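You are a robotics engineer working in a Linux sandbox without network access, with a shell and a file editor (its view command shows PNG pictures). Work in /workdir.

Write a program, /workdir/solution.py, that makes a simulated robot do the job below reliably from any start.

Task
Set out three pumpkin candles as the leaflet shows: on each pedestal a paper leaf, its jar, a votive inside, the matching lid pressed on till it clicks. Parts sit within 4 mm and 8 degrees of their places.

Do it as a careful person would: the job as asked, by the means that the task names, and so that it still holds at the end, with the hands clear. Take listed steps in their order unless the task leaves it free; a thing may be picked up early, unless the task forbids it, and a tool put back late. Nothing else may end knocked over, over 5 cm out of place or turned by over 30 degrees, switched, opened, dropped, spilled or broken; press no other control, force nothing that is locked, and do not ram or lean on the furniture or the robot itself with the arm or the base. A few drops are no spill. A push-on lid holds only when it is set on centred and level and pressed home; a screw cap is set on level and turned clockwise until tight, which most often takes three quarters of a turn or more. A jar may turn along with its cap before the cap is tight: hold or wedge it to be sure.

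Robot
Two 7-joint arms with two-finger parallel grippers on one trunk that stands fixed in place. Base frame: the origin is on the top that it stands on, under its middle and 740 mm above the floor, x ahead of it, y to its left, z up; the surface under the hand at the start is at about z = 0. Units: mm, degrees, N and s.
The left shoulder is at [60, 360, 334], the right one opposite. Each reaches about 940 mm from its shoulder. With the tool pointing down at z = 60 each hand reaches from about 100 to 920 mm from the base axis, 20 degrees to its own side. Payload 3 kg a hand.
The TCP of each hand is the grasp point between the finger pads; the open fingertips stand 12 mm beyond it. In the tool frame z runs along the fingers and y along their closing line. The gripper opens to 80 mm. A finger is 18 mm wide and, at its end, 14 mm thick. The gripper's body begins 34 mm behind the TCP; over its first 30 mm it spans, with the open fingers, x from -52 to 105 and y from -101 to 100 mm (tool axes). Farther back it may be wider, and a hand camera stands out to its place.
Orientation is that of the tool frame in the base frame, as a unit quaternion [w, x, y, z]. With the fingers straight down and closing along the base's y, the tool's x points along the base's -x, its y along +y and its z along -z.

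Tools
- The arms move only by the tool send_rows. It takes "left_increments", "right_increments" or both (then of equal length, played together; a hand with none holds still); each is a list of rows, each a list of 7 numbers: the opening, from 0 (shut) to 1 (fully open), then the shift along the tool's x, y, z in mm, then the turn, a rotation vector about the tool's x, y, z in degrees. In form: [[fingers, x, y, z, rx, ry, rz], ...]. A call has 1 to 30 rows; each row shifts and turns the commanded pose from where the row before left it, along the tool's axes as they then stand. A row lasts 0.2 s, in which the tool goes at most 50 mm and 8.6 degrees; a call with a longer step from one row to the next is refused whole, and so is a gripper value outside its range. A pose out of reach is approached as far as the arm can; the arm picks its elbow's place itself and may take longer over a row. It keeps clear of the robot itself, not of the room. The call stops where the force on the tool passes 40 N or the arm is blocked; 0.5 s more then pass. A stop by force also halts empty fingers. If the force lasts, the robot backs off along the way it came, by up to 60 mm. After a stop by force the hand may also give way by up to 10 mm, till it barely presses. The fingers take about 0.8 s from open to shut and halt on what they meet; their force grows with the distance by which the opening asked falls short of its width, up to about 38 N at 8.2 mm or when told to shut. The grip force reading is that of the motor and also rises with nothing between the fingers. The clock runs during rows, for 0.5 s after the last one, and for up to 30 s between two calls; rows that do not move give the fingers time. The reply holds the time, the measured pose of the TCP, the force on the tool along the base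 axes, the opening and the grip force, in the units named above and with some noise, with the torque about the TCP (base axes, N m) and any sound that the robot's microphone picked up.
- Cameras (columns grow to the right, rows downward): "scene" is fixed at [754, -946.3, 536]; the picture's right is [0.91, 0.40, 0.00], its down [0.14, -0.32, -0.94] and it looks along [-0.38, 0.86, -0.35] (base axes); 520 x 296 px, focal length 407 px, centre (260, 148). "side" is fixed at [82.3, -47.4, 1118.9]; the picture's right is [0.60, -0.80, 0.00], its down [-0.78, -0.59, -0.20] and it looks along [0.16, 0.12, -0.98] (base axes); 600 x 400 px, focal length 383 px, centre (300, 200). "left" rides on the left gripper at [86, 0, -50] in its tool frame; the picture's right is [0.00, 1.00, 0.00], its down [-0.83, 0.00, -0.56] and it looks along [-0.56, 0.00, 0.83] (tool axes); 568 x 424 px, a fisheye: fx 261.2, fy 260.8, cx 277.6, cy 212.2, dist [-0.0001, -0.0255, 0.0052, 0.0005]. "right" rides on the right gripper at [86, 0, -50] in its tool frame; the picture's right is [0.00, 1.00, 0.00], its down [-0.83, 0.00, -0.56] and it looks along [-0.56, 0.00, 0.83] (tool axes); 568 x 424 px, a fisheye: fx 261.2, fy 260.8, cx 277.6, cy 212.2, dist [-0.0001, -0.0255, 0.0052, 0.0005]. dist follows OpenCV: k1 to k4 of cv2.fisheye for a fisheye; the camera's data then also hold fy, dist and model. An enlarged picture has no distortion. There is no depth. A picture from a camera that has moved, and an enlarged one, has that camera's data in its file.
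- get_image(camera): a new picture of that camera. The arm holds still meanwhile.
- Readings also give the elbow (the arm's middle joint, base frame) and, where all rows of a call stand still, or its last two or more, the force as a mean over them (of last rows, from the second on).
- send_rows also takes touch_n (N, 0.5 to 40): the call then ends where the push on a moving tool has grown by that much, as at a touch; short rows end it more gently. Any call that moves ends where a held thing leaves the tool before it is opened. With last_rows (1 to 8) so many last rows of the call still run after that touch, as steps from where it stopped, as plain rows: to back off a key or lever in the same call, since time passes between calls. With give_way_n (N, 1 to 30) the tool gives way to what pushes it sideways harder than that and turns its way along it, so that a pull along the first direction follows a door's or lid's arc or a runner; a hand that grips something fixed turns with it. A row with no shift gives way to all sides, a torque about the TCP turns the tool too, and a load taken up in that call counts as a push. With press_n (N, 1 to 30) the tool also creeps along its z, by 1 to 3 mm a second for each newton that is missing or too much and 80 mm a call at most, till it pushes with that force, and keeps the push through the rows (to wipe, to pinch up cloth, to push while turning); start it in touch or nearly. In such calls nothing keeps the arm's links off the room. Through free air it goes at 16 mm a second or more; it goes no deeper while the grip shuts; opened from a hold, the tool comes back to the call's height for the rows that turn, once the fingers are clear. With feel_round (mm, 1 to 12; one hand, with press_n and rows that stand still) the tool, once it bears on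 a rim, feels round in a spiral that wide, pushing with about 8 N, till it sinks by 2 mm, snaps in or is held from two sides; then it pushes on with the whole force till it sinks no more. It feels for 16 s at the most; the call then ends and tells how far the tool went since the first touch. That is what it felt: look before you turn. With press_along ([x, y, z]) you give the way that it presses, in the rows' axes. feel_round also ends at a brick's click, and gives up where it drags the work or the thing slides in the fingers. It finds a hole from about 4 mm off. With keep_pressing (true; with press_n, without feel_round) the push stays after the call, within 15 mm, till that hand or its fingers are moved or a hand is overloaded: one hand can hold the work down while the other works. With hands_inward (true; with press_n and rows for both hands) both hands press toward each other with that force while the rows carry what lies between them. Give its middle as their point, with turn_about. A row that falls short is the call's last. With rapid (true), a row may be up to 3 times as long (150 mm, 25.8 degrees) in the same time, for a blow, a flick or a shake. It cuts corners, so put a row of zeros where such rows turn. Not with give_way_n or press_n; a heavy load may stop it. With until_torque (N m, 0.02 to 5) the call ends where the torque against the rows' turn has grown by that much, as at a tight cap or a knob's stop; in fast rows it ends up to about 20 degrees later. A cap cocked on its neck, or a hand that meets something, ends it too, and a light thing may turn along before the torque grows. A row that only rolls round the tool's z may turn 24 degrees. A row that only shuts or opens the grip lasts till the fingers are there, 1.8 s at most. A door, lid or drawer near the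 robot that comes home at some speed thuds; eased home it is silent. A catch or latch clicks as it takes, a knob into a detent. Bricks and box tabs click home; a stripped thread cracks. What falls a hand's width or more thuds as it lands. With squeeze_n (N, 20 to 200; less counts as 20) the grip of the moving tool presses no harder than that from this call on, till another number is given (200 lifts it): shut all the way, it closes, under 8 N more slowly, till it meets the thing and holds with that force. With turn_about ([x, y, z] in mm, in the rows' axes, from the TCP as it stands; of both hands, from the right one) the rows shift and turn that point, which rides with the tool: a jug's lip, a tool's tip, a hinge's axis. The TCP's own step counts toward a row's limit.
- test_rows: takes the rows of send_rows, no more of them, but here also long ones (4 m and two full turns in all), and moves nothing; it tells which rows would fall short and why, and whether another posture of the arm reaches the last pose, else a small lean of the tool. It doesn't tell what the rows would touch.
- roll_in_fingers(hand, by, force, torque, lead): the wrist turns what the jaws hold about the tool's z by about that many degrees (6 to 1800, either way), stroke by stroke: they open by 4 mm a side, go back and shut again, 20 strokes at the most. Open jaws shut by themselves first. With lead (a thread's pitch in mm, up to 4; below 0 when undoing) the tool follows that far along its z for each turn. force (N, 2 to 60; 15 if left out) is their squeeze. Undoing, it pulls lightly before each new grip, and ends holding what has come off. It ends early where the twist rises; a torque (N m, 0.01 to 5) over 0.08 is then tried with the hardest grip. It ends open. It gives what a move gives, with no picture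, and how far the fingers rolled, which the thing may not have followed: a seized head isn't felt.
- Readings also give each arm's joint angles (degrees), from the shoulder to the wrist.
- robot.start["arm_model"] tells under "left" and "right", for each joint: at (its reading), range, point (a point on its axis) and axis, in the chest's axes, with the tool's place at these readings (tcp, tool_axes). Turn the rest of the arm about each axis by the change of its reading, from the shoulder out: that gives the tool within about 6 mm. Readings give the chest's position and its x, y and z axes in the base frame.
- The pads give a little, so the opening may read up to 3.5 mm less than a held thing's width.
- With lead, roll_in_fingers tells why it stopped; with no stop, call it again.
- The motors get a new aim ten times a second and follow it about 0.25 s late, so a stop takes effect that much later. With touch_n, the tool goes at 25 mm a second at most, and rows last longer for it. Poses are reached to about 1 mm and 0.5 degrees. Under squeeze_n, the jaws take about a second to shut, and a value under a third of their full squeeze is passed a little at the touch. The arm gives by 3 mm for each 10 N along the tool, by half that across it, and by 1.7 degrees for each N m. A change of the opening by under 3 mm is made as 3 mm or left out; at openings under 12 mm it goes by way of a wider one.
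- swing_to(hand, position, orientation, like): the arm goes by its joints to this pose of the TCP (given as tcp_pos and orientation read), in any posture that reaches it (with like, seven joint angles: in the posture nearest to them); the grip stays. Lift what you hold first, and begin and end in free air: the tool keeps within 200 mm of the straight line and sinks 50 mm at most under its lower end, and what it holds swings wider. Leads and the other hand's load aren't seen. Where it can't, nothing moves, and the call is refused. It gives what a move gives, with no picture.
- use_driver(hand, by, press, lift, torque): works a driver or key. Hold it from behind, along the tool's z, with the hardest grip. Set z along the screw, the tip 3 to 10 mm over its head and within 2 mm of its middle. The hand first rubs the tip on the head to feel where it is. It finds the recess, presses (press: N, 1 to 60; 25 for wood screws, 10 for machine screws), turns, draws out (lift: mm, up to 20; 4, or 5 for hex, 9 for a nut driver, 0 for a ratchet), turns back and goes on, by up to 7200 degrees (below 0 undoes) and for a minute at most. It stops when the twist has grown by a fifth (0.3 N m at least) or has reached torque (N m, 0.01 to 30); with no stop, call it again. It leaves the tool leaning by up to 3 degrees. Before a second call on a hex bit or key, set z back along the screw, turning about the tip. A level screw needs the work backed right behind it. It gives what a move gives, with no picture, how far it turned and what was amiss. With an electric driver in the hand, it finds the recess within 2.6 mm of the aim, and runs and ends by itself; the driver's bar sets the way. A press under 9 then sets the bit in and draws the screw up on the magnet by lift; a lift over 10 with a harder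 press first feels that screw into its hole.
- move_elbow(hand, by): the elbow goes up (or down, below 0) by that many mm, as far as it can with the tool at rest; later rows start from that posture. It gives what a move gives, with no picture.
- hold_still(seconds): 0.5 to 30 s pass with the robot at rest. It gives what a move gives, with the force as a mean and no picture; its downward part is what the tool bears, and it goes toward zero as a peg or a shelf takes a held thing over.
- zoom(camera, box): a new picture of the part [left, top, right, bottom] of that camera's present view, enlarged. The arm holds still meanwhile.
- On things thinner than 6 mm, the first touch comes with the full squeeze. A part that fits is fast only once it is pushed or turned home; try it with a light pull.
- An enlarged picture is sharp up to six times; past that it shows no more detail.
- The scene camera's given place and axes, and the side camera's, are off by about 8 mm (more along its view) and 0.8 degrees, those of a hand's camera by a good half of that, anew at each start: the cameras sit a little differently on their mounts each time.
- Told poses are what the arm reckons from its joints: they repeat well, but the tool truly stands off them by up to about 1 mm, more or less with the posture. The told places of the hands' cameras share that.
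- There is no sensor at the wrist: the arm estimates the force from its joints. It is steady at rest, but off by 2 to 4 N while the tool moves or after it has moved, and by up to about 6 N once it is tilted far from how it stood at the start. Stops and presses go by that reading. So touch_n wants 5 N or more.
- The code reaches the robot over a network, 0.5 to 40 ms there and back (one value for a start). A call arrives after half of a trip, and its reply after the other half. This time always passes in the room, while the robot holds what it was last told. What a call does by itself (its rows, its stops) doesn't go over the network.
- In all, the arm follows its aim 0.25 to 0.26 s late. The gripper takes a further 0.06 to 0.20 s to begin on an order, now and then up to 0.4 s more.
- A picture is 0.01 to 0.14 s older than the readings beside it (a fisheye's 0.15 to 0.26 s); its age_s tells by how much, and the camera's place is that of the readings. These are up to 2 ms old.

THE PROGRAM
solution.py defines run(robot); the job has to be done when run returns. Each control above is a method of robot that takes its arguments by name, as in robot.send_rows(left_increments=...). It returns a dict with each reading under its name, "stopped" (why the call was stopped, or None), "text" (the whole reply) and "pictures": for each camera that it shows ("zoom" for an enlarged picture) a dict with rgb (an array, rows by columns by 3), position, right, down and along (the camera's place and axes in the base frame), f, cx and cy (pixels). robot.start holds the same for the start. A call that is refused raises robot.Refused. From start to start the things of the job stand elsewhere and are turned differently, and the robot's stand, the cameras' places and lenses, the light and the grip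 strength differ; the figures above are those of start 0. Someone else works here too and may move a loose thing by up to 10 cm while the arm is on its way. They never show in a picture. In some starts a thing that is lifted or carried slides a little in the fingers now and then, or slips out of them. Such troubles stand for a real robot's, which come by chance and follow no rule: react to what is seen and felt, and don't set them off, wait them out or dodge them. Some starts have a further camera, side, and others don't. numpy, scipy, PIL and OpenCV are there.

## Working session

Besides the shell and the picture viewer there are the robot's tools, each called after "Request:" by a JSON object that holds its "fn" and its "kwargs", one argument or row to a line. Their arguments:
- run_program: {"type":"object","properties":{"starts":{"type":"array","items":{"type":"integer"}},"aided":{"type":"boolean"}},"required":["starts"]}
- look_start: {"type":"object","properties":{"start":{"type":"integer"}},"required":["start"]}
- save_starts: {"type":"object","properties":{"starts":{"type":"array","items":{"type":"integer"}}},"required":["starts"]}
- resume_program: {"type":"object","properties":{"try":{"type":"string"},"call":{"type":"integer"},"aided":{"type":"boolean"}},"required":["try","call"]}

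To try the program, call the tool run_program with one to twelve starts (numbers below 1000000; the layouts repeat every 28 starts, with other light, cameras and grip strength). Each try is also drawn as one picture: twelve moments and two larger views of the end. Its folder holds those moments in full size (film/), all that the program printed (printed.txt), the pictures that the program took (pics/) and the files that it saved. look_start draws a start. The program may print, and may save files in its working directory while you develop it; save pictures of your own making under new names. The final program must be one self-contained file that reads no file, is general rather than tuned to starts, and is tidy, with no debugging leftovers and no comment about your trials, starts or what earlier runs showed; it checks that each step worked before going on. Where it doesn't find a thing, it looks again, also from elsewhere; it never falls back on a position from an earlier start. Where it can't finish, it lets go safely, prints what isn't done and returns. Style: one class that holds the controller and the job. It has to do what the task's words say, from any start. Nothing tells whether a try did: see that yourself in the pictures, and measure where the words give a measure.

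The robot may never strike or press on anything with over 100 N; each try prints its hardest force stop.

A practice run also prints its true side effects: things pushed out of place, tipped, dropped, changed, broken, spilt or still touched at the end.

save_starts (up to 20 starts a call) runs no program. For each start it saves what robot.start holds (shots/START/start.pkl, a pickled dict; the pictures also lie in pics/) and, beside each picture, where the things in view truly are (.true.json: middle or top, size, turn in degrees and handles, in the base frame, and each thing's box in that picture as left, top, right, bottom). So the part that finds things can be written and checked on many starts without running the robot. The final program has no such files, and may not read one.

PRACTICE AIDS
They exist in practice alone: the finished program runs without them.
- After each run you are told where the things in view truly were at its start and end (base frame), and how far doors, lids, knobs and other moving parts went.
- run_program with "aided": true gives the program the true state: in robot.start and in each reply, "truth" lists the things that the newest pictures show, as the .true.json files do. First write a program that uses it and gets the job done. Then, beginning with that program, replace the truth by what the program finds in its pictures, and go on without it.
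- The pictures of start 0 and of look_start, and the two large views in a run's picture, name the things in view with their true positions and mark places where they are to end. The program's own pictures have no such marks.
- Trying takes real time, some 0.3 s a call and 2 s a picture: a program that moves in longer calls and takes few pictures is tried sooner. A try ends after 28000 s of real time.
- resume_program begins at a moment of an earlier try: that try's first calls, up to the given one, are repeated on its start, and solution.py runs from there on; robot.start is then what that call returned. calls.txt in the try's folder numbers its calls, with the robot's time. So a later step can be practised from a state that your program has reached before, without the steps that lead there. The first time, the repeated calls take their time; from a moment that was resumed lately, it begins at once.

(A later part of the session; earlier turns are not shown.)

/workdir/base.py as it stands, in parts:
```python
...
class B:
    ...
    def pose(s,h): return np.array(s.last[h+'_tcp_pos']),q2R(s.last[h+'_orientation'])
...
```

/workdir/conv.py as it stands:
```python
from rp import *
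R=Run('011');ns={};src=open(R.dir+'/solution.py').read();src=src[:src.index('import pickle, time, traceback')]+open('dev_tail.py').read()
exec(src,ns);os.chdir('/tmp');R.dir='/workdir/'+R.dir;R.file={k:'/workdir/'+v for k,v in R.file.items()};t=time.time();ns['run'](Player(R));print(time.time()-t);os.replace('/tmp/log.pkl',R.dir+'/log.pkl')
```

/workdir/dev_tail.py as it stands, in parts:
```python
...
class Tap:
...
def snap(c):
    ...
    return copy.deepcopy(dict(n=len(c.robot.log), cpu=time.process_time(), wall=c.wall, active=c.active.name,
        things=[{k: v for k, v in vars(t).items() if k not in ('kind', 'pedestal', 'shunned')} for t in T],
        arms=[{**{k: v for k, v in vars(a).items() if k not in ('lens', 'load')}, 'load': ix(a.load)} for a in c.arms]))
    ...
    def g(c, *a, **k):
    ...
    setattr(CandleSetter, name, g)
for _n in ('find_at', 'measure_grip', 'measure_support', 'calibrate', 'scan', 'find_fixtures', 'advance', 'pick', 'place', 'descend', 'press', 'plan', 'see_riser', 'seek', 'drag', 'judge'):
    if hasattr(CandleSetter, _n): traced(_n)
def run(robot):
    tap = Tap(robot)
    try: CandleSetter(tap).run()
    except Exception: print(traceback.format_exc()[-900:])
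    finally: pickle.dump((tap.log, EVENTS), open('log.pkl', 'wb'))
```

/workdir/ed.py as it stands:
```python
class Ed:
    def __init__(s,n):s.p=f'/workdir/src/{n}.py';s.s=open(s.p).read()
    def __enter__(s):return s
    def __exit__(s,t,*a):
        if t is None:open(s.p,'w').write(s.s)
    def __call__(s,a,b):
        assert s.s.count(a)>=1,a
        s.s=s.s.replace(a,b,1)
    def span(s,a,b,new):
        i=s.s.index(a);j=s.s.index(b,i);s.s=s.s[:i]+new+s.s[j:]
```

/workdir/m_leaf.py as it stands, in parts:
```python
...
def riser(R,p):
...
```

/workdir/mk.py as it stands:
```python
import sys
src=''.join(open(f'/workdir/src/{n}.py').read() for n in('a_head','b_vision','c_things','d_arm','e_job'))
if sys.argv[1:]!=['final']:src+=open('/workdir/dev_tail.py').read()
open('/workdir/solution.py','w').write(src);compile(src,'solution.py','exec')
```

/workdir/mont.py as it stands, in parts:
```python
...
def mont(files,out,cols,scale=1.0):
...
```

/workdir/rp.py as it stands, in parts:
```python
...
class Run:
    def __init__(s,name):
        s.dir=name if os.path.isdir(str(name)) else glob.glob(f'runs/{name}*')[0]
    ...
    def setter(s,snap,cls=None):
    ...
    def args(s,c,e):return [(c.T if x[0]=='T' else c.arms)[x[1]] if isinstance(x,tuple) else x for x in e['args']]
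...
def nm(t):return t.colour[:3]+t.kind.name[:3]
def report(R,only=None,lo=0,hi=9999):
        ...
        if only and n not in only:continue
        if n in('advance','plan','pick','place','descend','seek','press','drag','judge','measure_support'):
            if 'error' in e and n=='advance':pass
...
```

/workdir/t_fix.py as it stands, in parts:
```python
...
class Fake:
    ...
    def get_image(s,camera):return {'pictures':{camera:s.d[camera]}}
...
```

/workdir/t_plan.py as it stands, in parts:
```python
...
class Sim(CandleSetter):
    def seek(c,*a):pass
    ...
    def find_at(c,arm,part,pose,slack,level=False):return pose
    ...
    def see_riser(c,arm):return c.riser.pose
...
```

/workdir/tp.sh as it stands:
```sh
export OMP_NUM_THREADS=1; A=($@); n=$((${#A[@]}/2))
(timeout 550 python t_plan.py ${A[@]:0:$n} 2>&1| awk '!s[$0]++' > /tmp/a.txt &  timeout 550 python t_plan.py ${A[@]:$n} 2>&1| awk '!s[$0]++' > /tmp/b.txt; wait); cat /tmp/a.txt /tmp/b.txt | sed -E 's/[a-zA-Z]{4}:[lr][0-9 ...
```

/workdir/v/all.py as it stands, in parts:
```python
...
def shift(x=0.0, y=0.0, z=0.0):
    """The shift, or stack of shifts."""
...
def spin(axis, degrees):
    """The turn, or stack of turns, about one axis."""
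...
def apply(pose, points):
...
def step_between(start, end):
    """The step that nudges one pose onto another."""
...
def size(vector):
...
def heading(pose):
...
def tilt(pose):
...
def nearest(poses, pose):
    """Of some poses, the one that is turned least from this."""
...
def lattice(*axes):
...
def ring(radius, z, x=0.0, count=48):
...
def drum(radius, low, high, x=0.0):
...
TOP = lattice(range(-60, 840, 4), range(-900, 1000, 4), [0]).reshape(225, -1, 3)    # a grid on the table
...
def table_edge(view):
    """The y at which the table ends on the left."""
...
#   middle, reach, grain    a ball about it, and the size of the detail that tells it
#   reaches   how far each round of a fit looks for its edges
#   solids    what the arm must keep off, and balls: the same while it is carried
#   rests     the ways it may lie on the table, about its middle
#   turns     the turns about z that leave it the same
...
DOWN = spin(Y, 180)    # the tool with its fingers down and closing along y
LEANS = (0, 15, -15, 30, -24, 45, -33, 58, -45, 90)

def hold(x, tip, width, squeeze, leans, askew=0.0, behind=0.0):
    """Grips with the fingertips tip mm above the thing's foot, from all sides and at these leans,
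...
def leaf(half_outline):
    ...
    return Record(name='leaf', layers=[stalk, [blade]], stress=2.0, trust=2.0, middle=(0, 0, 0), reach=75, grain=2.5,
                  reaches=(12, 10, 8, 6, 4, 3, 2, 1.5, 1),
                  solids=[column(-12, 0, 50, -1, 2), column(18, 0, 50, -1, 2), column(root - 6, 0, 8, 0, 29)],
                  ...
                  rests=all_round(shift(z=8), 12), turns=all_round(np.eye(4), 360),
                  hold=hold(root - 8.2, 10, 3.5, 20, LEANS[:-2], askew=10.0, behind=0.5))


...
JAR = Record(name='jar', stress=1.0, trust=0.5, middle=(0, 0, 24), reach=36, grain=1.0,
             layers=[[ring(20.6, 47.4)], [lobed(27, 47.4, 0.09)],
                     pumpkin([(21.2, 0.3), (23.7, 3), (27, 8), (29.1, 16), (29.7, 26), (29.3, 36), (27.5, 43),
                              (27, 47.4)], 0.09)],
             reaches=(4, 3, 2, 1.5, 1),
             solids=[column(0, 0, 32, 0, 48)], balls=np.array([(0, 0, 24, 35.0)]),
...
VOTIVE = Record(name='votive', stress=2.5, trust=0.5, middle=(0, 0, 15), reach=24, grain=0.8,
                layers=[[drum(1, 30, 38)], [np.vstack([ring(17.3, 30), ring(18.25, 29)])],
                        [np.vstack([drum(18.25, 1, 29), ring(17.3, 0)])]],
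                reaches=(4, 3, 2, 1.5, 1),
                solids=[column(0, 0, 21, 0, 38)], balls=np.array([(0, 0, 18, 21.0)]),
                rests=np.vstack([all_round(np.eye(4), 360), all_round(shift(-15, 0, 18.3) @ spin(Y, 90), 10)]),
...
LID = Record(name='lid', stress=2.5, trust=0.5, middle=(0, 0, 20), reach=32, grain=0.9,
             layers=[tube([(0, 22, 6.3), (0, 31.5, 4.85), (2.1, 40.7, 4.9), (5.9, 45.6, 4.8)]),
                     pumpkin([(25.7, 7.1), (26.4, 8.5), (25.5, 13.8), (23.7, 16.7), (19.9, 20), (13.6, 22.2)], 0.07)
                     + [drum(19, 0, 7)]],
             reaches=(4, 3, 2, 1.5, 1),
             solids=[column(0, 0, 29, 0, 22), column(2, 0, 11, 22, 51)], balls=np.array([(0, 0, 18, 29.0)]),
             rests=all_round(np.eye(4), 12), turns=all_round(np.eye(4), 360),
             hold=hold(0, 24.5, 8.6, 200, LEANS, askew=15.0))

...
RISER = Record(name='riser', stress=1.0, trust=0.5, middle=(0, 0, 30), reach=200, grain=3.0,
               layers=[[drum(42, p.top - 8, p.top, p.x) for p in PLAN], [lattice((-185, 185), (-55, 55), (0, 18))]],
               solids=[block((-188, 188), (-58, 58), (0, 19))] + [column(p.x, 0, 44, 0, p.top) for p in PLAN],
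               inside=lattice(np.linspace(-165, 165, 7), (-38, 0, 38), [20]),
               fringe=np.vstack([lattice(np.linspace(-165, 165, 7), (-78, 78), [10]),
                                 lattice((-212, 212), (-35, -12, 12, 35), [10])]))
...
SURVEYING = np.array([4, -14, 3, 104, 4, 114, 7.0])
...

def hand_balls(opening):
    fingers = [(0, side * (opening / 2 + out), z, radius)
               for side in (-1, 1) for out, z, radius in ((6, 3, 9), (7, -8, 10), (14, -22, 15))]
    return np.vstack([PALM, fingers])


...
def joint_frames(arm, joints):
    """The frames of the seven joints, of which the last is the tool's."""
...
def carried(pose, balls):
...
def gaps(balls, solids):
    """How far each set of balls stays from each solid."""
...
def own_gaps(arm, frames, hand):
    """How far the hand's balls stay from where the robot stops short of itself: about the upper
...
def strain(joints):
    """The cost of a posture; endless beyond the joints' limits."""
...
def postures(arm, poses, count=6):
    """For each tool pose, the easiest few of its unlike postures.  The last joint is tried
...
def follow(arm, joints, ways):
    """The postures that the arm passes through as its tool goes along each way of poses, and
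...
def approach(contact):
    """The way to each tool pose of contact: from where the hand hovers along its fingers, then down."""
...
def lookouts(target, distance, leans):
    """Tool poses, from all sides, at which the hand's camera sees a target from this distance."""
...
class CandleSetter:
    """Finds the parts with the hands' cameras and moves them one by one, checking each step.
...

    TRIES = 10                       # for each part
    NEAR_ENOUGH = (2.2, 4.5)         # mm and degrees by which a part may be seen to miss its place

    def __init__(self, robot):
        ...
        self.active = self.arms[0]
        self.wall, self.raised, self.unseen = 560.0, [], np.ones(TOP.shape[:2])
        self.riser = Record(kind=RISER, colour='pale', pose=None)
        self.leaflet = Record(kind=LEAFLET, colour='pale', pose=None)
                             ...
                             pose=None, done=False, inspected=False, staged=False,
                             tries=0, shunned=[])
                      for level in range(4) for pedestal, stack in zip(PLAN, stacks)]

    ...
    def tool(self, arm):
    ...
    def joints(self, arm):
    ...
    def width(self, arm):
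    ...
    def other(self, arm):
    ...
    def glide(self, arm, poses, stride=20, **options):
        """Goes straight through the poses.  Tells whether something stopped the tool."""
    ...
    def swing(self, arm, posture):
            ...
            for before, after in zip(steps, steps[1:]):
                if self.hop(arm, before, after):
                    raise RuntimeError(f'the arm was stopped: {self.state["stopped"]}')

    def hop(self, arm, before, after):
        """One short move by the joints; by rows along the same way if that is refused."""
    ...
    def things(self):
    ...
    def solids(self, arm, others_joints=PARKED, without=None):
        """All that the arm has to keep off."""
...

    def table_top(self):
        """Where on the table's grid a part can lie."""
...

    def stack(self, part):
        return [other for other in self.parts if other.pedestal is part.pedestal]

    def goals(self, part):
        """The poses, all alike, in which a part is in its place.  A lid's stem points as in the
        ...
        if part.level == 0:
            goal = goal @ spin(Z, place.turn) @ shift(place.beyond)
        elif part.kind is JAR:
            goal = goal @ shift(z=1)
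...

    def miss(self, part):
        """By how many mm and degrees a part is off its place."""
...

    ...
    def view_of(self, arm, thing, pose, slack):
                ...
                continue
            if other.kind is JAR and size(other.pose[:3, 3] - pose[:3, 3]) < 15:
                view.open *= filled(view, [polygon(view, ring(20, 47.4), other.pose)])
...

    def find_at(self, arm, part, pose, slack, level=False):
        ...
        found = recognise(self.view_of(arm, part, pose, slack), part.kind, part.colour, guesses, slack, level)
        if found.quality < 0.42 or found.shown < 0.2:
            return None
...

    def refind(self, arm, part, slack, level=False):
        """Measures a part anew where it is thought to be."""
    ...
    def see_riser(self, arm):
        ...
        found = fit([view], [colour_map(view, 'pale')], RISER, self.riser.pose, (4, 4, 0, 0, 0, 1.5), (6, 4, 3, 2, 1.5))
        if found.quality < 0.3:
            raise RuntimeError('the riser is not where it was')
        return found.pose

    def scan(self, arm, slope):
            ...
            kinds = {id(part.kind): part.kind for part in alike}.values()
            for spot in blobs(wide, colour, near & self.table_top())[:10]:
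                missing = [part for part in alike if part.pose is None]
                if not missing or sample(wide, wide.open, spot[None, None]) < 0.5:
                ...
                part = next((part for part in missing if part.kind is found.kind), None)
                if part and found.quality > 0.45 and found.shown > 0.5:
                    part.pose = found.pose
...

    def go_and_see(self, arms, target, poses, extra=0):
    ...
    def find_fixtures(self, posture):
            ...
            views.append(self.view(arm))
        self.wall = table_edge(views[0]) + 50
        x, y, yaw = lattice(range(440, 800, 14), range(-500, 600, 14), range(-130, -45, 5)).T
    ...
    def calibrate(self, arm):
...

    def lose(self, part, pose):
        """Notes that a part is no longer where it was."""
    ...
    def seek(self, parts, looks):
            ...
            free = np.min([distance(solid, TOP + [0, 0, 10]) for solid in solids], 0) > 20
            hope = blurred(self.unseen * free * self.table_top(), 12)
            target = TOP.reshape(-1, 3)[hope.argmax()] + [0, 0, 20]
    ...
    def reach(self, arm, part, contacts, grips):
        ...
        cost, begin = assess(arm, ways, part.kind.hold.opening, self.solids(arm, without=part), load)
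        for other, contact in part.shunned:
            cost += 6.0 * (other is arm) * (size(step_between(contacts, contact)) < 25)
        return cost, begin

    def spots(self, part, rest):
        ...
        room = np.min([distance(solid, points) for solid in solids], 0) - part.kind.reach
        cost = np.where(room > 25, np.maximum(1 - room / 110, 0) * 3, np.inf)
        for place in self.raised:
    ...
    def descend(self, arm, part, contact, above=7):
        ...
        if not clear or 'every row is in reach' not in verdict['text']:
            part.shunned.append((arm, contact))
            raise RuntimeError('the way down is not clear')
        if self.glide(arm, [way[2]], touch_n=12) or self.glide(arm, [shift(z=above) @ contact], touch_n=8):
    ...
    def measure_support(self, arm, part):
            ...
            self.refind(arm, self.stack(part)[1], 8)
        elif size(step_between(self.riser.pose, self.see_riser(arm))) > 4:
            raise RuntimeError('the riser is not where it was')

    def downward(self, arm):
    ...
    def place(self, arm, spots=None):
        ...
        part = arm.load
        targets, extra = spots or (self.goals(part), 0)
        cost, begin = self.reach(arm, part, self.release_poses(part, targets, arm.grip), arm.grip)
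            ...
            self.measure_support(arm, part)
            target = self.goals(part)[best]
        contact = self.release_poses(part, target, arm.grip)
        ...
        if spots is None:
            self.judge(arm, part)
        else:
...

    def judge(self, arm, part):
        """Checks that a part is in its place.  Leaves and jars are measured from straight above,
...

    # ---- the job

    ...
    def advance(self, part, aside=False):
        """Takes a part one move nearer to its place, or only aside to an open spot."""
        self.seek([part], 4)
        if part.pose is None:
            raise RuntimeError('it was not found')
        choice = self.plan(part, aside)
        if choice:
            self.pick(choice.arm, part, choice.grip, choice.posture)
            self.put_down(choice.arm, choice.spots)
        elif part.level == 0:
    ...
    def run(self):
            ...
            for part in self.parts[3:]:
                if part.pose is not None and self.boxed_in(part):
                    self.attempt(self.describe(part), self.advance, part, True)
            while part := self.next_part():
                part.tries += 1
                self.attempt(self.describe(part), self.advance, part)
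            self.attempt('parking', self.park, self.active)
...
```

```bash
cd /workdir && cat > t_down.py <<'E'
from rp import *
for name in sys.argv[1:]:
    R=Run(name)
    for e in R.events:
        if e['name']=='descend' and 'error' in e:
            c=R.setter(e['before']);arm,p,contact=R.args(c,e)[:3]
            S=c.solids(arm,without=p);g=gaps(carried(approach(contact),hand_balls(p.kind.hold.opening)),S).min(0)
            q,sm=follow(arm,c.joints(arm)[None],approach(contact)[None]);F=joint_frames(arm,q[0])
            own=own_gaps(arm,F,carried(F[:,-1],hand_balls(p.kind.hold.opening))).min(0)
            k=next(i for i in range(e['before']['n'],e['after']['n']) if R.log[i][0]=='test_rows')
            print(name[-2:],k,arm.name[0],nm(p),e['error'][:14],contact[:3,3],'lean',round(tilt(contact@DOWN)),'gap',g.min().round(1),g.argmin(),len(S),'own',own,q[0,-1],'|',R.log[k][2]['text'][:170])
E
python t_down.py 013_start60 013_start66 013_start75 013_start79 011_start0; python - <<'E'
from rp import *
for name in '013_start60 013_start66 013_start75 013_start79 011_start0'.split():
    R=Run(name);o=[]
    for e in R.events:
        if e['name']=='pick' and 'error' not in e:
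            c=R.setter(e['after']);arm,p,g=R.args(c,e)[:3]
            if p.kind in(JAR,LID):o.append(f"{p.kind.name[0]}{heading(g@DOWN)%(36 if p.kind is JAR else 180):.0f}:{c.width(arm)}")
    print(name,*o)
E
```

```text
66 120 r oralea the way down i [128.7 219.   45.1] lean 36 gap 11.3 15 57 own [260.5  48.1] [  53.9   36.7   26.3  121.1 -119.6   23.2  -75.8] | right hand would fall short: row 5 (row 5: the arm would meet the robot's body; short by 15.0 mm and 0.0 degrees; no clear posture reaches the last pose from here; it doe
75 58 r palvot the way down i [77.4 49.6 34.5] lean 33 gap -4.4 34 59 own [290.4 243.1] [  44.3   31.2   34.2  134.1    0.9   47.6 -147.1] | every row is in reach
75 209 l oralea the way down i [ 39.9 528.3  24. ] lean 52 gap 10.4 8 57 own [116.6  23.2] [-86.2  22.1 -28.4 162.4  50.6  58.7 -16.6] | left hand would fall short: row 3, 5 (row 3: the arm would meet the robot's body; short by 10.0 mm and 0.0 degrees; no clear posture reaches the last pose from here; it d
75 214 l oralea the way down i [ 40.  528.1  24.6] lean 52 gap 10.8 8 57 own [115.6  22.4] [-86.   21.8 -28.6 162.6  50.7  58.4 -16.6] | left hand would fall short: row 3 (row 3: the arm would meet the robot's body; short by 11.0 mm and 0.0 degrees; no clear posture reaches the last pose from here; it does
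75 467 r orajar the way down i [ 61.7 207.3  34.9] lean 30 gap 15.5 15 59 own [284.4  29.4] [  74.9   34.5    9.9  120.8 -111.3   12.8  -58.8] | right hand would fall short: row 4, 5 (row 4: the arm would meet the robot's body; short by 12.0 mm and 0.0 degrees; no clear posture reaches the last pose from here; it 
79 159 r oralea the way down i [ 83.5 171.5  20.5] lean 15 gap 8.5 0 57 own [279.6  48.7] [  56.5   36.5   20.4  130.1  -62.1    4.4 -149.8] | right hand would fall short: row 3, 4, 5 (row 3: the arm would meet the robot's body; short by 5.0 mm and 0.0 degrees; no clear posture reaches the last pose from here; i
79 180 r oralea the way down i [ 73.5 209.3  26.6] lean 30 gap 14.9 0 57 own [285.7  26.6] [ 48.1  45.   42.2 130.   37.9 -11.2  95. ] | right hand would fall short: row 3, 4, 5 (row 3: the arm would meet the robot's body; short by 6.0 mm and 0.0 degrees; no clear posture reaches the last pose from here; i
t0 81 l grelea the way down i [210.  462.3  22.9] lean 46 gap 11.8 0 57 own [ 79.4 -23.2] [  2.3  26.8 -50.2 165.4  70.9  63.5 -13.4] | every row is in reach
t0 138 l oralea the way down i [135.1 540.   44.4] lean 38 gap 31.2 0 57 own [74.9 54.7] [  2.6  33.3 -72.3 166.3  70.3  67.7  -5.2] | every row is in reach
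t0 242 r paljar the way down i [160.8 247.5  34. ] lean 15 gap -2.8 15 59 own [414.5 -56.2] [ 40.   50.   39.3 107.1 -24.5  38.8  89.1] | right hand would fall short: row 2, 3 (row 2: the arm would meet the robot's body; short by 12.0 mm and 0.0 degrees; no clear posture reaches the last pose from here; it 
013_start60 j18:58.5 j18:58.5 j18:58.5 j18:58.5 j18:58.5 l0:8.5 l0:8.5
013_start66 j0:58.2 j18:58.6 j18:58.4 j0:58.2 l144:8.4 l0:8.4 l0:8.5 l0:8.5
013_start75 j18:58.3 j18:58.6 l0:8.6 l36:8.6 l0:8.6
013_start79 j18:58.4 j18:58.2 j36:58.2 j0:58.1 l18:8.5 l0:8.6 l0:8.6
011_start0 j0:58.3 j18:58.6 j18:58.3 j18:58.3 j18:58.3 j0:58.0 j18:58.6 l0:8.4 l0:8.4 l18:8.4 l0:8.4
```

```bash
cd /workdir && python - <<'E'
from ed import Ed
with Ed('c_things') as r:
    r("#   reaches   how far each round of a fit looks for its edges\n","#   reaches   how far each round of a fit looks for its edges\n#   proof     the quality of fit that shows it to be there\n")
    r("reaches=(12, 10, 8, 6, 4, 3, 2, 1.5, 1),","reaches=(12, 10, 8, 6, 4, 3, 2, 1.5, 1), proof=0.57,")
    r("""(27, 47.4)], 0.09)],
             reaches=(4, 3, 2, 1.5, 1),""","""(27, 47.4)], 0.09)],
             reaches=(4, 3, 2, 1.5, 1), proof=0.4,""")
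    r("""ring(17.3, 0)])]],
                reaches=(4, 3, 2, 1.5, 1),""","""ring(17.3, 0)])]],
                reaches=(4, 3, 2, 1.5, 1), proof=0.4,""")
    r("""+ [drum(19, 0, 7)]],
             reaches=(4, 3, 2, 1.5, 1),""","""+ [drum(19, 0, 7)]],
             reaches=(4, 3, 2, 1.5, 1), proof=0.4,""")
with Ed('d_arm') as r:
    r("""

def hand_balls(opening):""","""SKIRT = 95    # how near to a base's axis a leaf can lie


def hand_balls(opening):""")
with Ed('e_job') as r:
    r.span("    TRIES = 10","    def __init__","""    TRIES = 14                   # for each part
    GOOD = (2.3, 4.5)            # mm and degrees by which a part may be seen to miss its place,
    FAIR = (3.3, 6.8)            # and the same where setting it down anew has not helped

""")
    r("self.wall, self.raised, self.unseen = 560.0,","self.wall, self.raised, self.unseen = 540.0,")
    r("""                             tries=0, shunned=[])""","""                             tries=0, misses=0, shunned=[])""")
    r("""                if self.hop(arm, before, after):
                    raise RuntimeError(f'the arm was stopped: {self.state["stopped"]}')
""","""                if self.hop(arm, before, after):
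                    self.hop(arm, self.joints(arm), before)
                    raise RuntimeError('the arm met something on its way')
""")
    r.span("    def table_top(self):","    def stack(","""    def on_table(self, points):
        \"\"\"How far inside the table's edges these points are.  The leaflet stands at the far edge.\"\"\"
        x, y = points[..., 0], points[..., 1]
        return np.minimum(self.leaflet.pose[0, 3] + 140 - x, 650 - np.abs(self.wall - 660 - y))

""")
    r("""            goal = goal @ spin(Z, place.turn) @ shift(place.beyond)
""","""            goal = goal @ spin(Z, place.turn) @ shift(place.beyond)
""")
    r("""    def miss(self, part):""","""    def aims(self, part):
        \"\"\"Where a part is set down: in its place, but a leaf that would touch an arm's base there
        is shifted and turned as little as keeps it off.\"\"\"
        if part.level:
            return self.goals(part)
        x, y, yaw = lattice(np.linspace(-2.4, 2.4, 13), np.linspace(-2.4, 2.4, 13), range(-5, 6)).T
        poses = self.goals(part) @ shift(x, y) @ spin(Z, yaw)
        blades = apply(poses, part.kind.layers[-1][0])[..., :2]
        room = np.min([size(blades - arm.shoulder[:2, 3]) for arm in self.arms], (0, 2))
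        return poses[[np.argmin((np.hypot(x, y) / 4) ** 4 + (yaw / 8) ** 4 + np.maximum(SKIRT - room, 0) / 4)]]

    def miss(self, part):""")
    r("if found.quality < 0.42 or found.shown < 0.2:","if found.quality < part.kind.proof or found.shown < 0.2:")
    r("near & self.table_top())[:10]","near & (self.on_table(TOP) > 35))[:10]")
    r("if part and found.quality > 0.45 and found.shown > 0.5:","if part and found.quality > max(part.kind.proof, 0.45) and found.shown > 0.5:")
    r("self.wall = table_edge(views[0]) + 50","self.wall = table_edge(views[0]) + 10")
    r("self.unseen * free * self.table_top(), 12)","self.unseen * free * (self.on_table(TOP) > 60), 12)")
    r("""        for other, contact in part.shunned:
            cost += 6.0 * (other is arm) * (size(step_between(contacts, contact)) < 25)
""","""        for other, contact, penalty in part.shunned:
            if other is arm:
                apart = size(step_between(contacts, contact))
                cost += np.where(apart < 8, penalty, 6.0 * (apart < 25))
""")
    r("cost = np.where(room > 25, np.maximum","cost = np.where((room > 25) & (self.on_table(points) > 120), np.maximum")
    r("""            part.shunned.append((arm, contact))
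            raise RuntimeError('the way down is not clear')""","""            part.shunned.append((arm, contact, np.inf))
            raise RuntimeError('the way down is not clear')""")
    r("""            part.shunned.append((arm, contact))
            self.glide(arm, [way[1], way[0]])""","""            part.shunned.append((arm, contact, 12))
            self.glide(arm, [way[1], way[0]])""")
    r("""            part.shunned.append((arm, contact))
            self.set_fingers""","""            part.shunned.append((arm, contact, 6))
            self.set_fingers""")
    r("targets, extra = spots or (self.goals(part), 0)","targets, extra = spots or (self.aims(part), 0)")
    r("            target = self.goals(part)[best]","            target = self.aims(part)[best]")
    r.span("    def judge(self","    # ---- the job",'''    def inspect(self, parts):
        """Measures parts of one pedestal from straight above, against the riser."""
        middle = apply(parts[-1].pose, [parts[-1].kind.middle])[0]
        arm = self.go_and_see(self.arms, middle, lookouts(middle, 240, (27, 34, 41)))
        correction = self.riser.pose @ inv(self.see_riser(arm))
        for part in parts[::-1]:
            self.refind(arm, part, 10, level=True)
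            part.pose, part.inspected = correction @ part.pose, True

    def confirm(self, part, limits):
        off, turned = self.miss(part)
        part.done = off < limits[0] and turned < limits[1]
        if not part.done:
            part.misses += 1
            raise RuntimeError(f'the {self.describe(part)} sits {off:.1f} mm and {turned:.0f} degrees off')

    def judge(self, arm, part):
        """Checks that a part which has just been set down is in its place."""
        if part.kind is VOTIVE:
            self.refind(arm, part, 8)
            self.confirm(part, (6, 10))
        elif part.kind is LID:
            self.inspect([part])
            part.done = self.clicked
            if not part.done:
                raise RuntimeError('it did not click')
        else:
            self.inspect(self.stack(part)[:part.level + 1])
            self.confirm(part, self.GOOD if part.misses < 2 else self.FAIR)

''')
    r("""                if part.pose is not None and self.boxed_in(part):
                    self.attempt(self.describe(part), self.advance, part, True)
""","""                for _ in range(3):
                    if part.pose is not None and self.boxed_in(part):
                        self.attempt(self.describe(part), self.advance, part, True)
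""")
s=open('dev_tail.py').read()
s=s.replace("""    try: CandleSetter(tap).run()
""","""    try:
        CandleSetter(tap).run()
        if 'truth' in robot.start:
            for cam in ('scene', 'left', 'right'): tap.get_image(camera=cam)
""").replace("'drag', 'judge')","'drag', 'judge', 'inspect')")
s=s.replace("if k not in ('kind', 'pedestal', 'shunned')","if k not in ('kind', 'pedestal', 'shunned')")
open('dev_tail.py','w').write(s)
E
cat t_plan.py; sed -i "s/'judge','measure_support')/'judge','measure_support','inspect')/" rp.py
```

```text
from lib import *
from tr import truth
class Fake:
    Refused=KeyError
    def __init__(s,st):s.start=st;s.st={k:v for k,v in st.items() if k!='pictures'};s.st['stopped']=None;s.t=0;s.n=0
    def set(s,arm,q):
        T=tool_pose(arm,q);h=arm.name;s.st={**s.st,h+'_joint angles':list(q),h+'_tcp_pos':list(T[:3,3]),h+'_orientation':list(Rotation.from_matrix(T[:3,:3]).as_quat(scalar_first=True))}
    def swing_to(s,hand,position,orientation,like):
        arm=s.c.arms[hand=='right'];s.t+=.7+np.abs(s.c.joints(arm)-like).max()/35;s.n+=1;s.set(arm,np.array(like));return s.st
    def test_rows(s,**k):return {'text':'every row is in reach'}
    def send_rows(s,**k):
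        for arm in s.c.arms:
            rows=k.get(arm.name+'_increments')
            if not rows:continue
            T=s.c.tool(arm);W=[]
            for r in rows:T=T@nudged(np.eye(4),np.array(r[1:],float));W.append(T)
            q,ok=follow(arm,s.c.joints(arm)[None],np.array(W)[None]);s.set(arm,q[0,-1]);s.t+=.5+.2*len(rows)
            s.st[arm.name+'_gripper_width']=max(rows[-1][0]*80,s.w)
            if k.get('press_n',0)>10:s.c.clicked=True
        return s.st
class Sim(CandleSetter):
    def seek(c,*a):pass
    def survey(c,posture):
        for t in c.T:
            k,col=kind_of(t['name'])
            if k is None:continue
            P=shift(*t['centre'][:2],max(0,t['centre'][2]-14) if k.name=='leaf' else 0)@spin(Z,t['yaw'])
            pass
            if k is JAR and t['tilt']>45:P=shift(*t['centre'][:2])@spin(Z,-70)@shift(-24,0,27)@spin(Y,87)@spin(Z,18)
            th=next(x for x in [c.riser,c.leaflet]+c.parts if x.kind is k and x.colour==col and x.pose is None);th.pose=P
        c.wall=c.riser.pose[1,3]+ 700 if c.riser.pose[1,3]>0 else 582
        for p in c.parts:
            if p.pose is None:p.pose=c.goals(p)[0];p.done=True
        c.raised=[p.pose[:3,3] for p in c.things() if p.pose[2,3]>5]
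        for a in c.arms:c.robot.set(a,PARKED)
    def find_at(c,arm,part,pose,slack,level=False):return pose
    def measure_grip(c,arm):return True
    def see_riser(c,arm):return c.riser.pose
    def drag(c,part):c.log.append('DRAG');super().drag(part)
    def measure_support(c,arm,part):pass
    def plan(c,part,aside=False):
        r=super().plan(part,aside)
        if r is None:return r
        c.robot.w=part.kind.hold.width
        l=np.degrees(np.arccos(np.clip(-r.grip[2,2],-1,1)))
        c.log.append(f"{c.describe(part)[:3]}{part.kind.name[0].upper()}:{r.arm.name[0]}{l:.0f}"+(f"/{r.take:.0f}+{r.leave:.0f}" if r.spots is None else f"/{r.take:.0f}>>"));return r
for s in map(int,sys.argv[1:]):
    f=Fake(pickle.load(open(f'shots/{s}/start.pkl','rb')));c=f.c=Sim(f);c.T=truth(s);c.log=[];t=time.time();print('==',s,end=' ');c.run()
    print('  ',' '.join(c.log),f'| cpu {time.time()-t:.0f} robot {f.t:.0f} swings {f.n}',flush=True)
```

```bash
cd /workdir && python - <<'E'
from ed import Ed
with Ed('e_job') as r:
    r("if other.kind is JAR and size(other.pose[:3, 3] - pose[:3, 3]) < 15:","if thing.kind is VOTIVE and other.kind is JAR and size(other.pose[:3, 3] - pose[:3, 3]) < 15:")
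    r.span("    def inspect(self","    # ---- the job",'''    def inspect(self, parts):
        """Measures parts of one pedestal from straight above, against the riser.  What is not made
        out is looked for again from other sides."""
        middle = apply(parts[0].pose, [parts[0].kind.middle])[0]
        poses, extra = lookouts(middle, 240, (27, 34, 41)), 0
        for part in parts:
            part.inspected = False
        for slack in (10, 25, 45):
            arm = self.go_and_see(self.arms, middle, poses, extra)
            extra += 20 * (size(step_between(poses, self.tool(arm))[:, 3:]) < 70)
            correction = self.riser.pose @ inv(self.see_riser(arm))
            for part in parts:
                pose = None if part.inspected else self.find_at(arm, part, part.pose, slack, level=True)
                if pose is not None:
                    part.pose, part.inspected = correction @ pose, True
            if all(part.inspected for part in parts):
                return
        part = next(part for part in parts if not part.inspected)
        self.lose(part, part.pose)
        raise RuntimeError(f'the {self.describe(part)} is not on its pedestal')

    def confirm(self, part, limits):
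        off, turned = self.miss(part)
        part.done = off < limits[0] and turned < limits[1]
        if not part.done:
            part.misses += 1
            raise RuntimeError(f'the {self.describe(part)} sits {off:.1f} mm and {turned:.0f} degrees off')

    def judge(self, part):
        """Checks that a part which has just been set down is in its place.  A votive that is seen
        in its jar goes with the jar from then on."""
        leaf, jar, votive, lid = self.stack(part)
        self.inspect([jar, leaf] if part is jar else [part])
        if part is lid:
            part.done = self.clicked
            if not part.done:
                raise RuntimeError('it did not click')
        elif part is votive:
            part.done, part.pose = True, None
        else:
            if part is jar:
                self.confirm(leaf, self.BEARABLE)
            self.confirm(part, self.GOOD if part.misses < 2 else self.FAIR)
            if votive.done:
                votive.pose = self.goals(votive)[0]
                self.judge(votive)

''')
    r("self.judge(arm, part)","self.judge(part)")
    r("""    FAIR = (3.3, 6.8)            # and the same where setting it down anew has not helped
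""","""    FAIR = (3.3, 6.8)            # the same where setting it down anew has not helped,
    BEARABLE = (3.8, 7.6)        # and for what already carries another part
""")
    r("missing = [part for part in alike if part.pose is None]","missing = [part for part in alike if part.pose is None and not part.done]")
    r('''        self.seek([part], 4)
        if part.pose is None:
            raise RuntimeError('it was not found')
''','''        self.seek([part], 4)
        if part.pose is None:
            raise RuntimeError('it was not found')
        jar = self.stack(part)[1]
        if part.level == 0 and jar.pose is not None and size(jar.pose[:3, 3] - part.pose[:3, 3]) < 40:
            part, aside, jar.done = jar, True, False
''')
    r("""        if found.quality < 0.3:
            raise RuntimeError('the riser is not where it was')
        return found.pose
""","""        if found.quality < 0.3 or size(step_between(self.riser.pose, found.pose)) > 4.5:
            self.riser.doubts += 1
            raise RuntimeError('the riser is not where it was')
        self.riser.doubts = 0
        return found.pose
""")
    r("""        elif size(step_between(self.riser.pose, self.see_riser(arm))) > 4:
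            raise RuntimeError('the riser is not where it was')
""","""        else:
            self.see_riser(arm)
""")
    r("self.riser = Record(kind=RISER, colour='pale', pose=None)","self.riser = Record(kind=RISER, colour='pale', pose=None, doubts=0)")
    r("""    def lose(self, part, pose):""","""    def follow_riser(self):
        \"\"\"Finds the riser anew; what stands on it has gone with it.\"\"\"
        before, self.riser.doubts = self.riser.pose, 0
        self.find_fixtures(SURVEYING)
        for part in self.parts:
            if part.pose is not None and part.pose[2, 3] > 30:
                part.pose = nearest(self.riser.pose @ spin(Z, np.array([0, 180])), before) @ inv(before) @ part.pose
        for arm in self.arms:
            self.calibrate(arm)

    def lose(self, part, pose):""")
    r("""                part.tries += 1
""","""                if self.riser.doubts > 1:
                    self.attempt('riser', self.follow_riser)
                part.tries += 1
""")
s=open('t_plan.py').read()
s=s.replace("c.wall=c.riser.pose[1,3]+ 700 if c.riser.pose[1,3]>0 else 582","c.wall=c.riser.pose[1,3]+ 650 if c.riser.pose[1,3]>0 else 534")
open('t_plan.py','w').write(s)
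E
bash tp.sh 0 1 2 3 4 5 6 7 8 9 10 11 12 13 14 15 16 17 18 19 20 21 22 23 24 25 26 27
```

```text
== 0 OK    greL:l45/6+3 oraL:l45/6+5 | cpu 14 robot 286 swings 72 
== 1 OK    DRAG | cpu 13 robot 287 swings 67 
== 2 OK    whiJ:l30/6+1 | cpu 12 robot 279 swings 68 
== 3 OK    | cpu 13 robot 289 swings 67 
== 4 white jar: no grip reaches it white jar: no grip reaches it OK    whiJ:l33/12+3 | cpu 14 robot 288 swings 73 
== 5 OK    | cpu 14 robot 263 swings 62 
== 6 OK    | cpu 11 robot 271 swings 64 
== 7 OK    bluL:l30/7+3 | cpu 12 robot 262 swings 57 
== 8 OK    oraL:l30/8+5 | cpu 12 robot 280 swings 70 
== 9 OK    oraL:l15/6+1 whiL:r45/6>> | cpu 15 robot 298 swings 78 
== 10 OK    DRAG oraL:r24/4>> whiL:r58/11>> | cpu 16 robot 320 swings 76 
== 11 OK    | cpu 13 robot 278 swings 63 
== 12 OK    | cpu 13 robot 260 swings 58 
== 13 OK    | cpu 13 robot 279 swings 66 
== 14 OK    oraL:r15/9+5 | cpu 13 robot 281 swings 67 
== 15 OK    greL:l45/4+6 oraL:l45/11+7 | cpu 15 robot 309 swings 81 
== 16 OK    oraL:l45/9+6 | cpu 12 robot 273 swings 68 
== 17 OK    | cpu 13 robot 290 swings 67 
== 18 OK    | cpu 13 robot 265 swings 70 
== 19 OK    votV:l45/7>> redL:l0/0>> oraL:l45/6+4 whiL:l0/0>> whiL:r45/9+12 bluL:l30/8>> | cpu 19 robot 429 swings 123 
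== 20 OK    oraJ:r24/7+2 | cpu 13 robot 276 swings 65 
== 21 OK    | cpu 14 robot 250 swings 56 
== 22 OK    DRAG | cpu 13 robot 275 swings 66 
== 23 OK    DRAG | cpu 13 robot 320 swings 82 
== 24 OK    whiL:r33/16>> | cpu 13 robot 286 swings 66 
== 25 OK    | cpu 13 robot 279 swings 73 
== 26 OK    | cpu 13 robot 288 swings 66 
== 27 OK    DRAG oraL:l45/6+6 | cpu 15 robot 300 swings 84 
```

```bash
cd /workdir && python - <<'E'
from rp import *
R=Run('013_start60')
e=[e for e in R.events if e['name']=='plan' and e['before']['n']>=330][0]
c=R.setter(e['before']);p=R.args(c,e)[0]
print(p.pose.round(2),[ (nm(t),t.pose[:3,3].round()) for t in c.things()])
h=p.kind.hold;C=p.pose@h.grips
ok=np.abs(C[:,2,1])<=0.35
for arm in c.arms:
    S=c.solids(arm,without=p)
    g=gaps(carried(approach(C),hand_balls(h.opening)),S).min(1)
    cost=c.reach(arm,p,C,h.grips)[0]
    for k in np.argsort(-g.min(1)-1e3*ok)[:8]:
        q=postures(arm,C[k][None])[0];F=joint_frames(arm,q[0])
        print(arm.name,h.lean[k],h.yaw[k],'toolz',C[k,:3,2].round(2),'gap',g[k].min().round(1),g[k].argmin(),cost[k].round(1),'strain',strain(q)[0].round(1),own_gaps(arm,F,carried(F[-1],hand_balls(80))))
E
```

```text
[[ -0.1  -0.3  -0.9 216.1]
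 [ -0.2  -0.9   0.4 305.7]
 [ -1.    0.3   0.1  27.5]
 [  0.    0.    0.    1. ]] [('palris', array([335., 157.,  -0.])), ('pallea', array([638., 156.,  -0.])), ('redlea', array([327., 294.,  40.])), ('grelea', array([338.,  21.,  56.])), ('oralea', array([334., 157.,  75.])), ('paljar', array([216., 306.,  28.])), ('orajar', array([340.,  23.,  57.])), ('blujar', array([336., 158.,  76.])), ('palvot', array([142., -39.,  -0.])), ('palvot', array([ 240., -271.,   -0.])), ('palvot', array([ 331., -124.,   -0.])), ('pallid', array([ 408., -205.,    0.])), ('oralid', array([ 584., -223.,   -0.])), ('blulid', array([453.,  36.,  -0.]))]
left 90.0 180.0 toolz [-0.1 -0.2 -1. ] gap -33.2 6 inf strain 5.4 [  27.8 -145.9]
left 90.0 162.0 toolz [-0.   0.1 -1. ] gap -35.1 7 inf strain 5.8 [  28. -157.]
left 58.0 180.0 toolz [ 0.4 -0.4 -0.8] gap -60.2 7 inf strain inf [  -7.3 -259.2]
left 15.0 180.0 toolz [ 0.8 -0.4 -0.3] gap -72.3 6 inf strain 7.6 [ 106.6 -410.1]
left -15.0 0.0 toolz [ 0.8 -0.4 -0.3] gap -72.3 6 inf strain 9.0 [ 106.6 -410.1]
left 15.0 0.0 toolz [ 0.9 -0.3  0.2] gap -77.2 0 inf strain 2.0 [ 126.3 -444.4]
left -45.0 0.0 toolz [ 0.6 -0.4 -0.7] gap -79.7 7 inf strain inf [  12.6 -316.6]
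left 45.0 180.0 toolz [ 0.6 -0.4 -0.7] gap -79.7 7 inf strain inf [  18.5 -316.6]
right 90.0 180.0 toolz [-0.1 -0.2 -1. ] gap -33.2 6 inf strain 2.2 [ 447.2 -145. ]
right 90.0 162.0 toolz [-0.   0.1 -1. ] gap -35.1 7 inf strain 1.9 [ 424.7 -156.1]
right 15.0 180.0 toolz [ 0.8 -0.4 -0.3] gap -72.3 6 inf strain inf [nan nan]
right -15.0 0.0 toolz [ 0.8 -0.4 -0.3] gap -72.3 6 inf strain inf [nan nan]
right 15.0 0.0 toolz [ 0.9 -0.3  0.2] gap -77.2 0 inf strain inf [nan nan]
right -45.0 0.0 toolz [ 0.6 -0.4 -0.7] gap -79.7 7 inf strain 2.1 [ 422.9 -316. ]
right 45.0 180.0 toolz [ 0.6 -0.4 -0.7] gap -79.7 7 inf strain 3.6 [ 424. -316.]
right 15.0 342.0 toolz [ 0.9 -0.4  0.2] gap -80.1 0 inf strain inf [nan nan]
```

```bash
cd /workdir && python - <<'E'
from ed import Ed
with Ed('c_things') as r:
    r("LEANS = (0, 15, -15, 30, -24, 45, -33, 58, -45, 90)","LEANS = (0, 15, -15, 30, -24, 45, -33, 58, -45, 74, 90, -90, -105)")
    r("LEANS[:-2], askew=10.0","LEANS[:8], askew=10.0")
    r("hold=hold(0, 24.5, 8.6, 200, LEANS, askew=15.0))","hold=hold(0, 24.5, 8.6, 200, LEANS[:11], askew=15.0))")
s=open('t_plan.py').read()
s=s.replace("@spin(Z,-70)@shift(-24","@spin(Z,156)@shift(-24")
open('t_plan.py','w').write(s)
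E
python t_plan.py 4 32; python mk.py
```

```text
== 4 white jar: no grip reaches it
white jar: no grip reaches it
white jar: no grip reaches it
white jar: no grip reaches it
white jar: no grip reaches it
white jar: no grip reaches it
white jar: no grip reaches it
white jar: no grip reaches it
white jar: no grip reaches it
white jar: no grip reaches it
white jar: no grip reaches it
white jar: no grip reaches it
white jar: no grip reaches it
white jar: no grip reaches it
white jar: no grip reaches it
white jar: no grip reaches it
white jar: no grip reaches it
Not done: white jar, votive for the white jar, white lid
   redL:l15/1+1 greL:l15/1+1 oraL:l30/3+1 oraJ:r0/1+0 bluJ:r15/2+1 votV:l15/1+2 votV:l15/1+2 oraL:r0/1+0 bluL:l15/1+1 | cpu 17 robot 199 swings 50
== 32 white jar: no grip reaches it
white jar: no grip reaches it
white jar: no grip reaches it
white jar: no grip reaches it
white jar: no grip reaches it
white jar: no grip reaches it
white jar: no grip reaches it
white jar: no grip reaches it
white jar: no grip reaches it
white jar: no grip reaches it
white jar: no grip reaches it
white jar: no grip reaches it
white jar: no grip reaches it
white jar: no grip reaches it
white jar: no grip reaches it
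white jar: no grip reaches it
white jar: no grip reaches it
Not done: white jar, votive for the white jar, white lid
   redL:l15/1+1 greL:l15/1+1 oraL:l30/3+1 oraJ:r0/1+0 bluJ:r15/2+1 votV:l15/1+2 votV:l15/1+2 oraL:r0/1+0 bluL:l15/1+1 | cpu 17 robot 199 swings 50
```

```bash
cd /workdir && cat > t_lie.py <<'E'
from rp import *
R=Run('013_start60')
e=[e for e in R.events if e['name']=='plan' and e['before']['n']>=330][0]
c=R.setter(e['before']);p=R.args(c,e)[0]
if len(sys.argv)>1:
    for t in c.parts[:3]+c.parts[4:6]:t.pose=None
h=p.kind.hold;C=p.pose@h.grips
ok=np.abs(C[:,2,1])<=0.35
for arm in c.arms:
    S=c.solids(arm,without=p)
    g=gaps(carried(approach(C),hand_balls(h.opening)),S).min(1)
    cost=c.reach(arm,p,C,h.grips)[0]
    for k in np.argsort(-g.min(1)-1e3*ok)[:6]:
        q=postures(arm,C[k][None])[0];F=joint_frames(arm,q[0])
        print(arm.name,h.lean[k],h.yaw[k],'toolz',C[k,:3,2].round(2),'gap',g[k].min().round(1),g[k].argmin(),len(S),cost[k].round(1),'strain',strain(q)[0].round(1),own_gaps(arm,F,carried(F[-1],hand_balls(80))))
E
python t_lie.py; python - <<'E'
from rp import *
R=Run('013_start60')
mont([R.file[328],R.file[329],R.file[min(R.file)]],'v/a.png',3,1)
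E
```

```text
left -90.0 0.0 toolz [-0.1 -0.2 -1. ] gap 0.9 7 59 inf strain 4.7 [ 31.  -63.2]
left -90.0 342.0 toolz [-0.   0.1 -1. ] gap -7.3 7 59 inf strain 5.5 [ 38.1 -88. ]
left -105.0 342.0 toolz [-0.3  0.2 -0.9] gap -15.3 40 59 inf strain 4.8 [76.6 18.9]
left -105.0 0.0 toolz [-0.4 -0.1 -0.9] gap -16.3 40 59 inf strain 4.9 [107.8  25. ]
left 90.0 180.0 toolz [-0.1 -0.2 -1. ] gap -33.2 6 59 inf strain 5.4 [  27.8 -145.9]
left 90.0 162.0 toolz [-0.   0.1 -1. ] gap -35.1 7 59 inf strain 5.8 [  28. -157.]
right -90.0 0.0 toolz [-0.1 -0.2 -1. ] gap 0.9 7 59 inf strain 1.2 [447.5 -62.3]
right -90.0 342.0 toolz [-0.   0.1 -1. ] gap -7.3 7 59 inf strain 0.8 [424.9 -87.1]
right -105.0 342.0 toolz [-0.3  0.2 -0.9] gap -15.3 40 59 inf strain 0.9 [420.8  19.8]
right -105.0 0.0 toolz [-0.4 -0.1 -0.9] gap -16.3 40 59 inf strain 1.1 [448.7  25.9]
right 90.0 180.0 toolz [-0.1 -0.2 -1. ] gap -33.2 6 59 inf strain 2.2 [ 447.2 -145. ]
right 90.0 162.0 toolz [-0.   0.1 -1. ] gap -35.1 7 59 inf strain 1.9 [ 424.7 -156.1]
```

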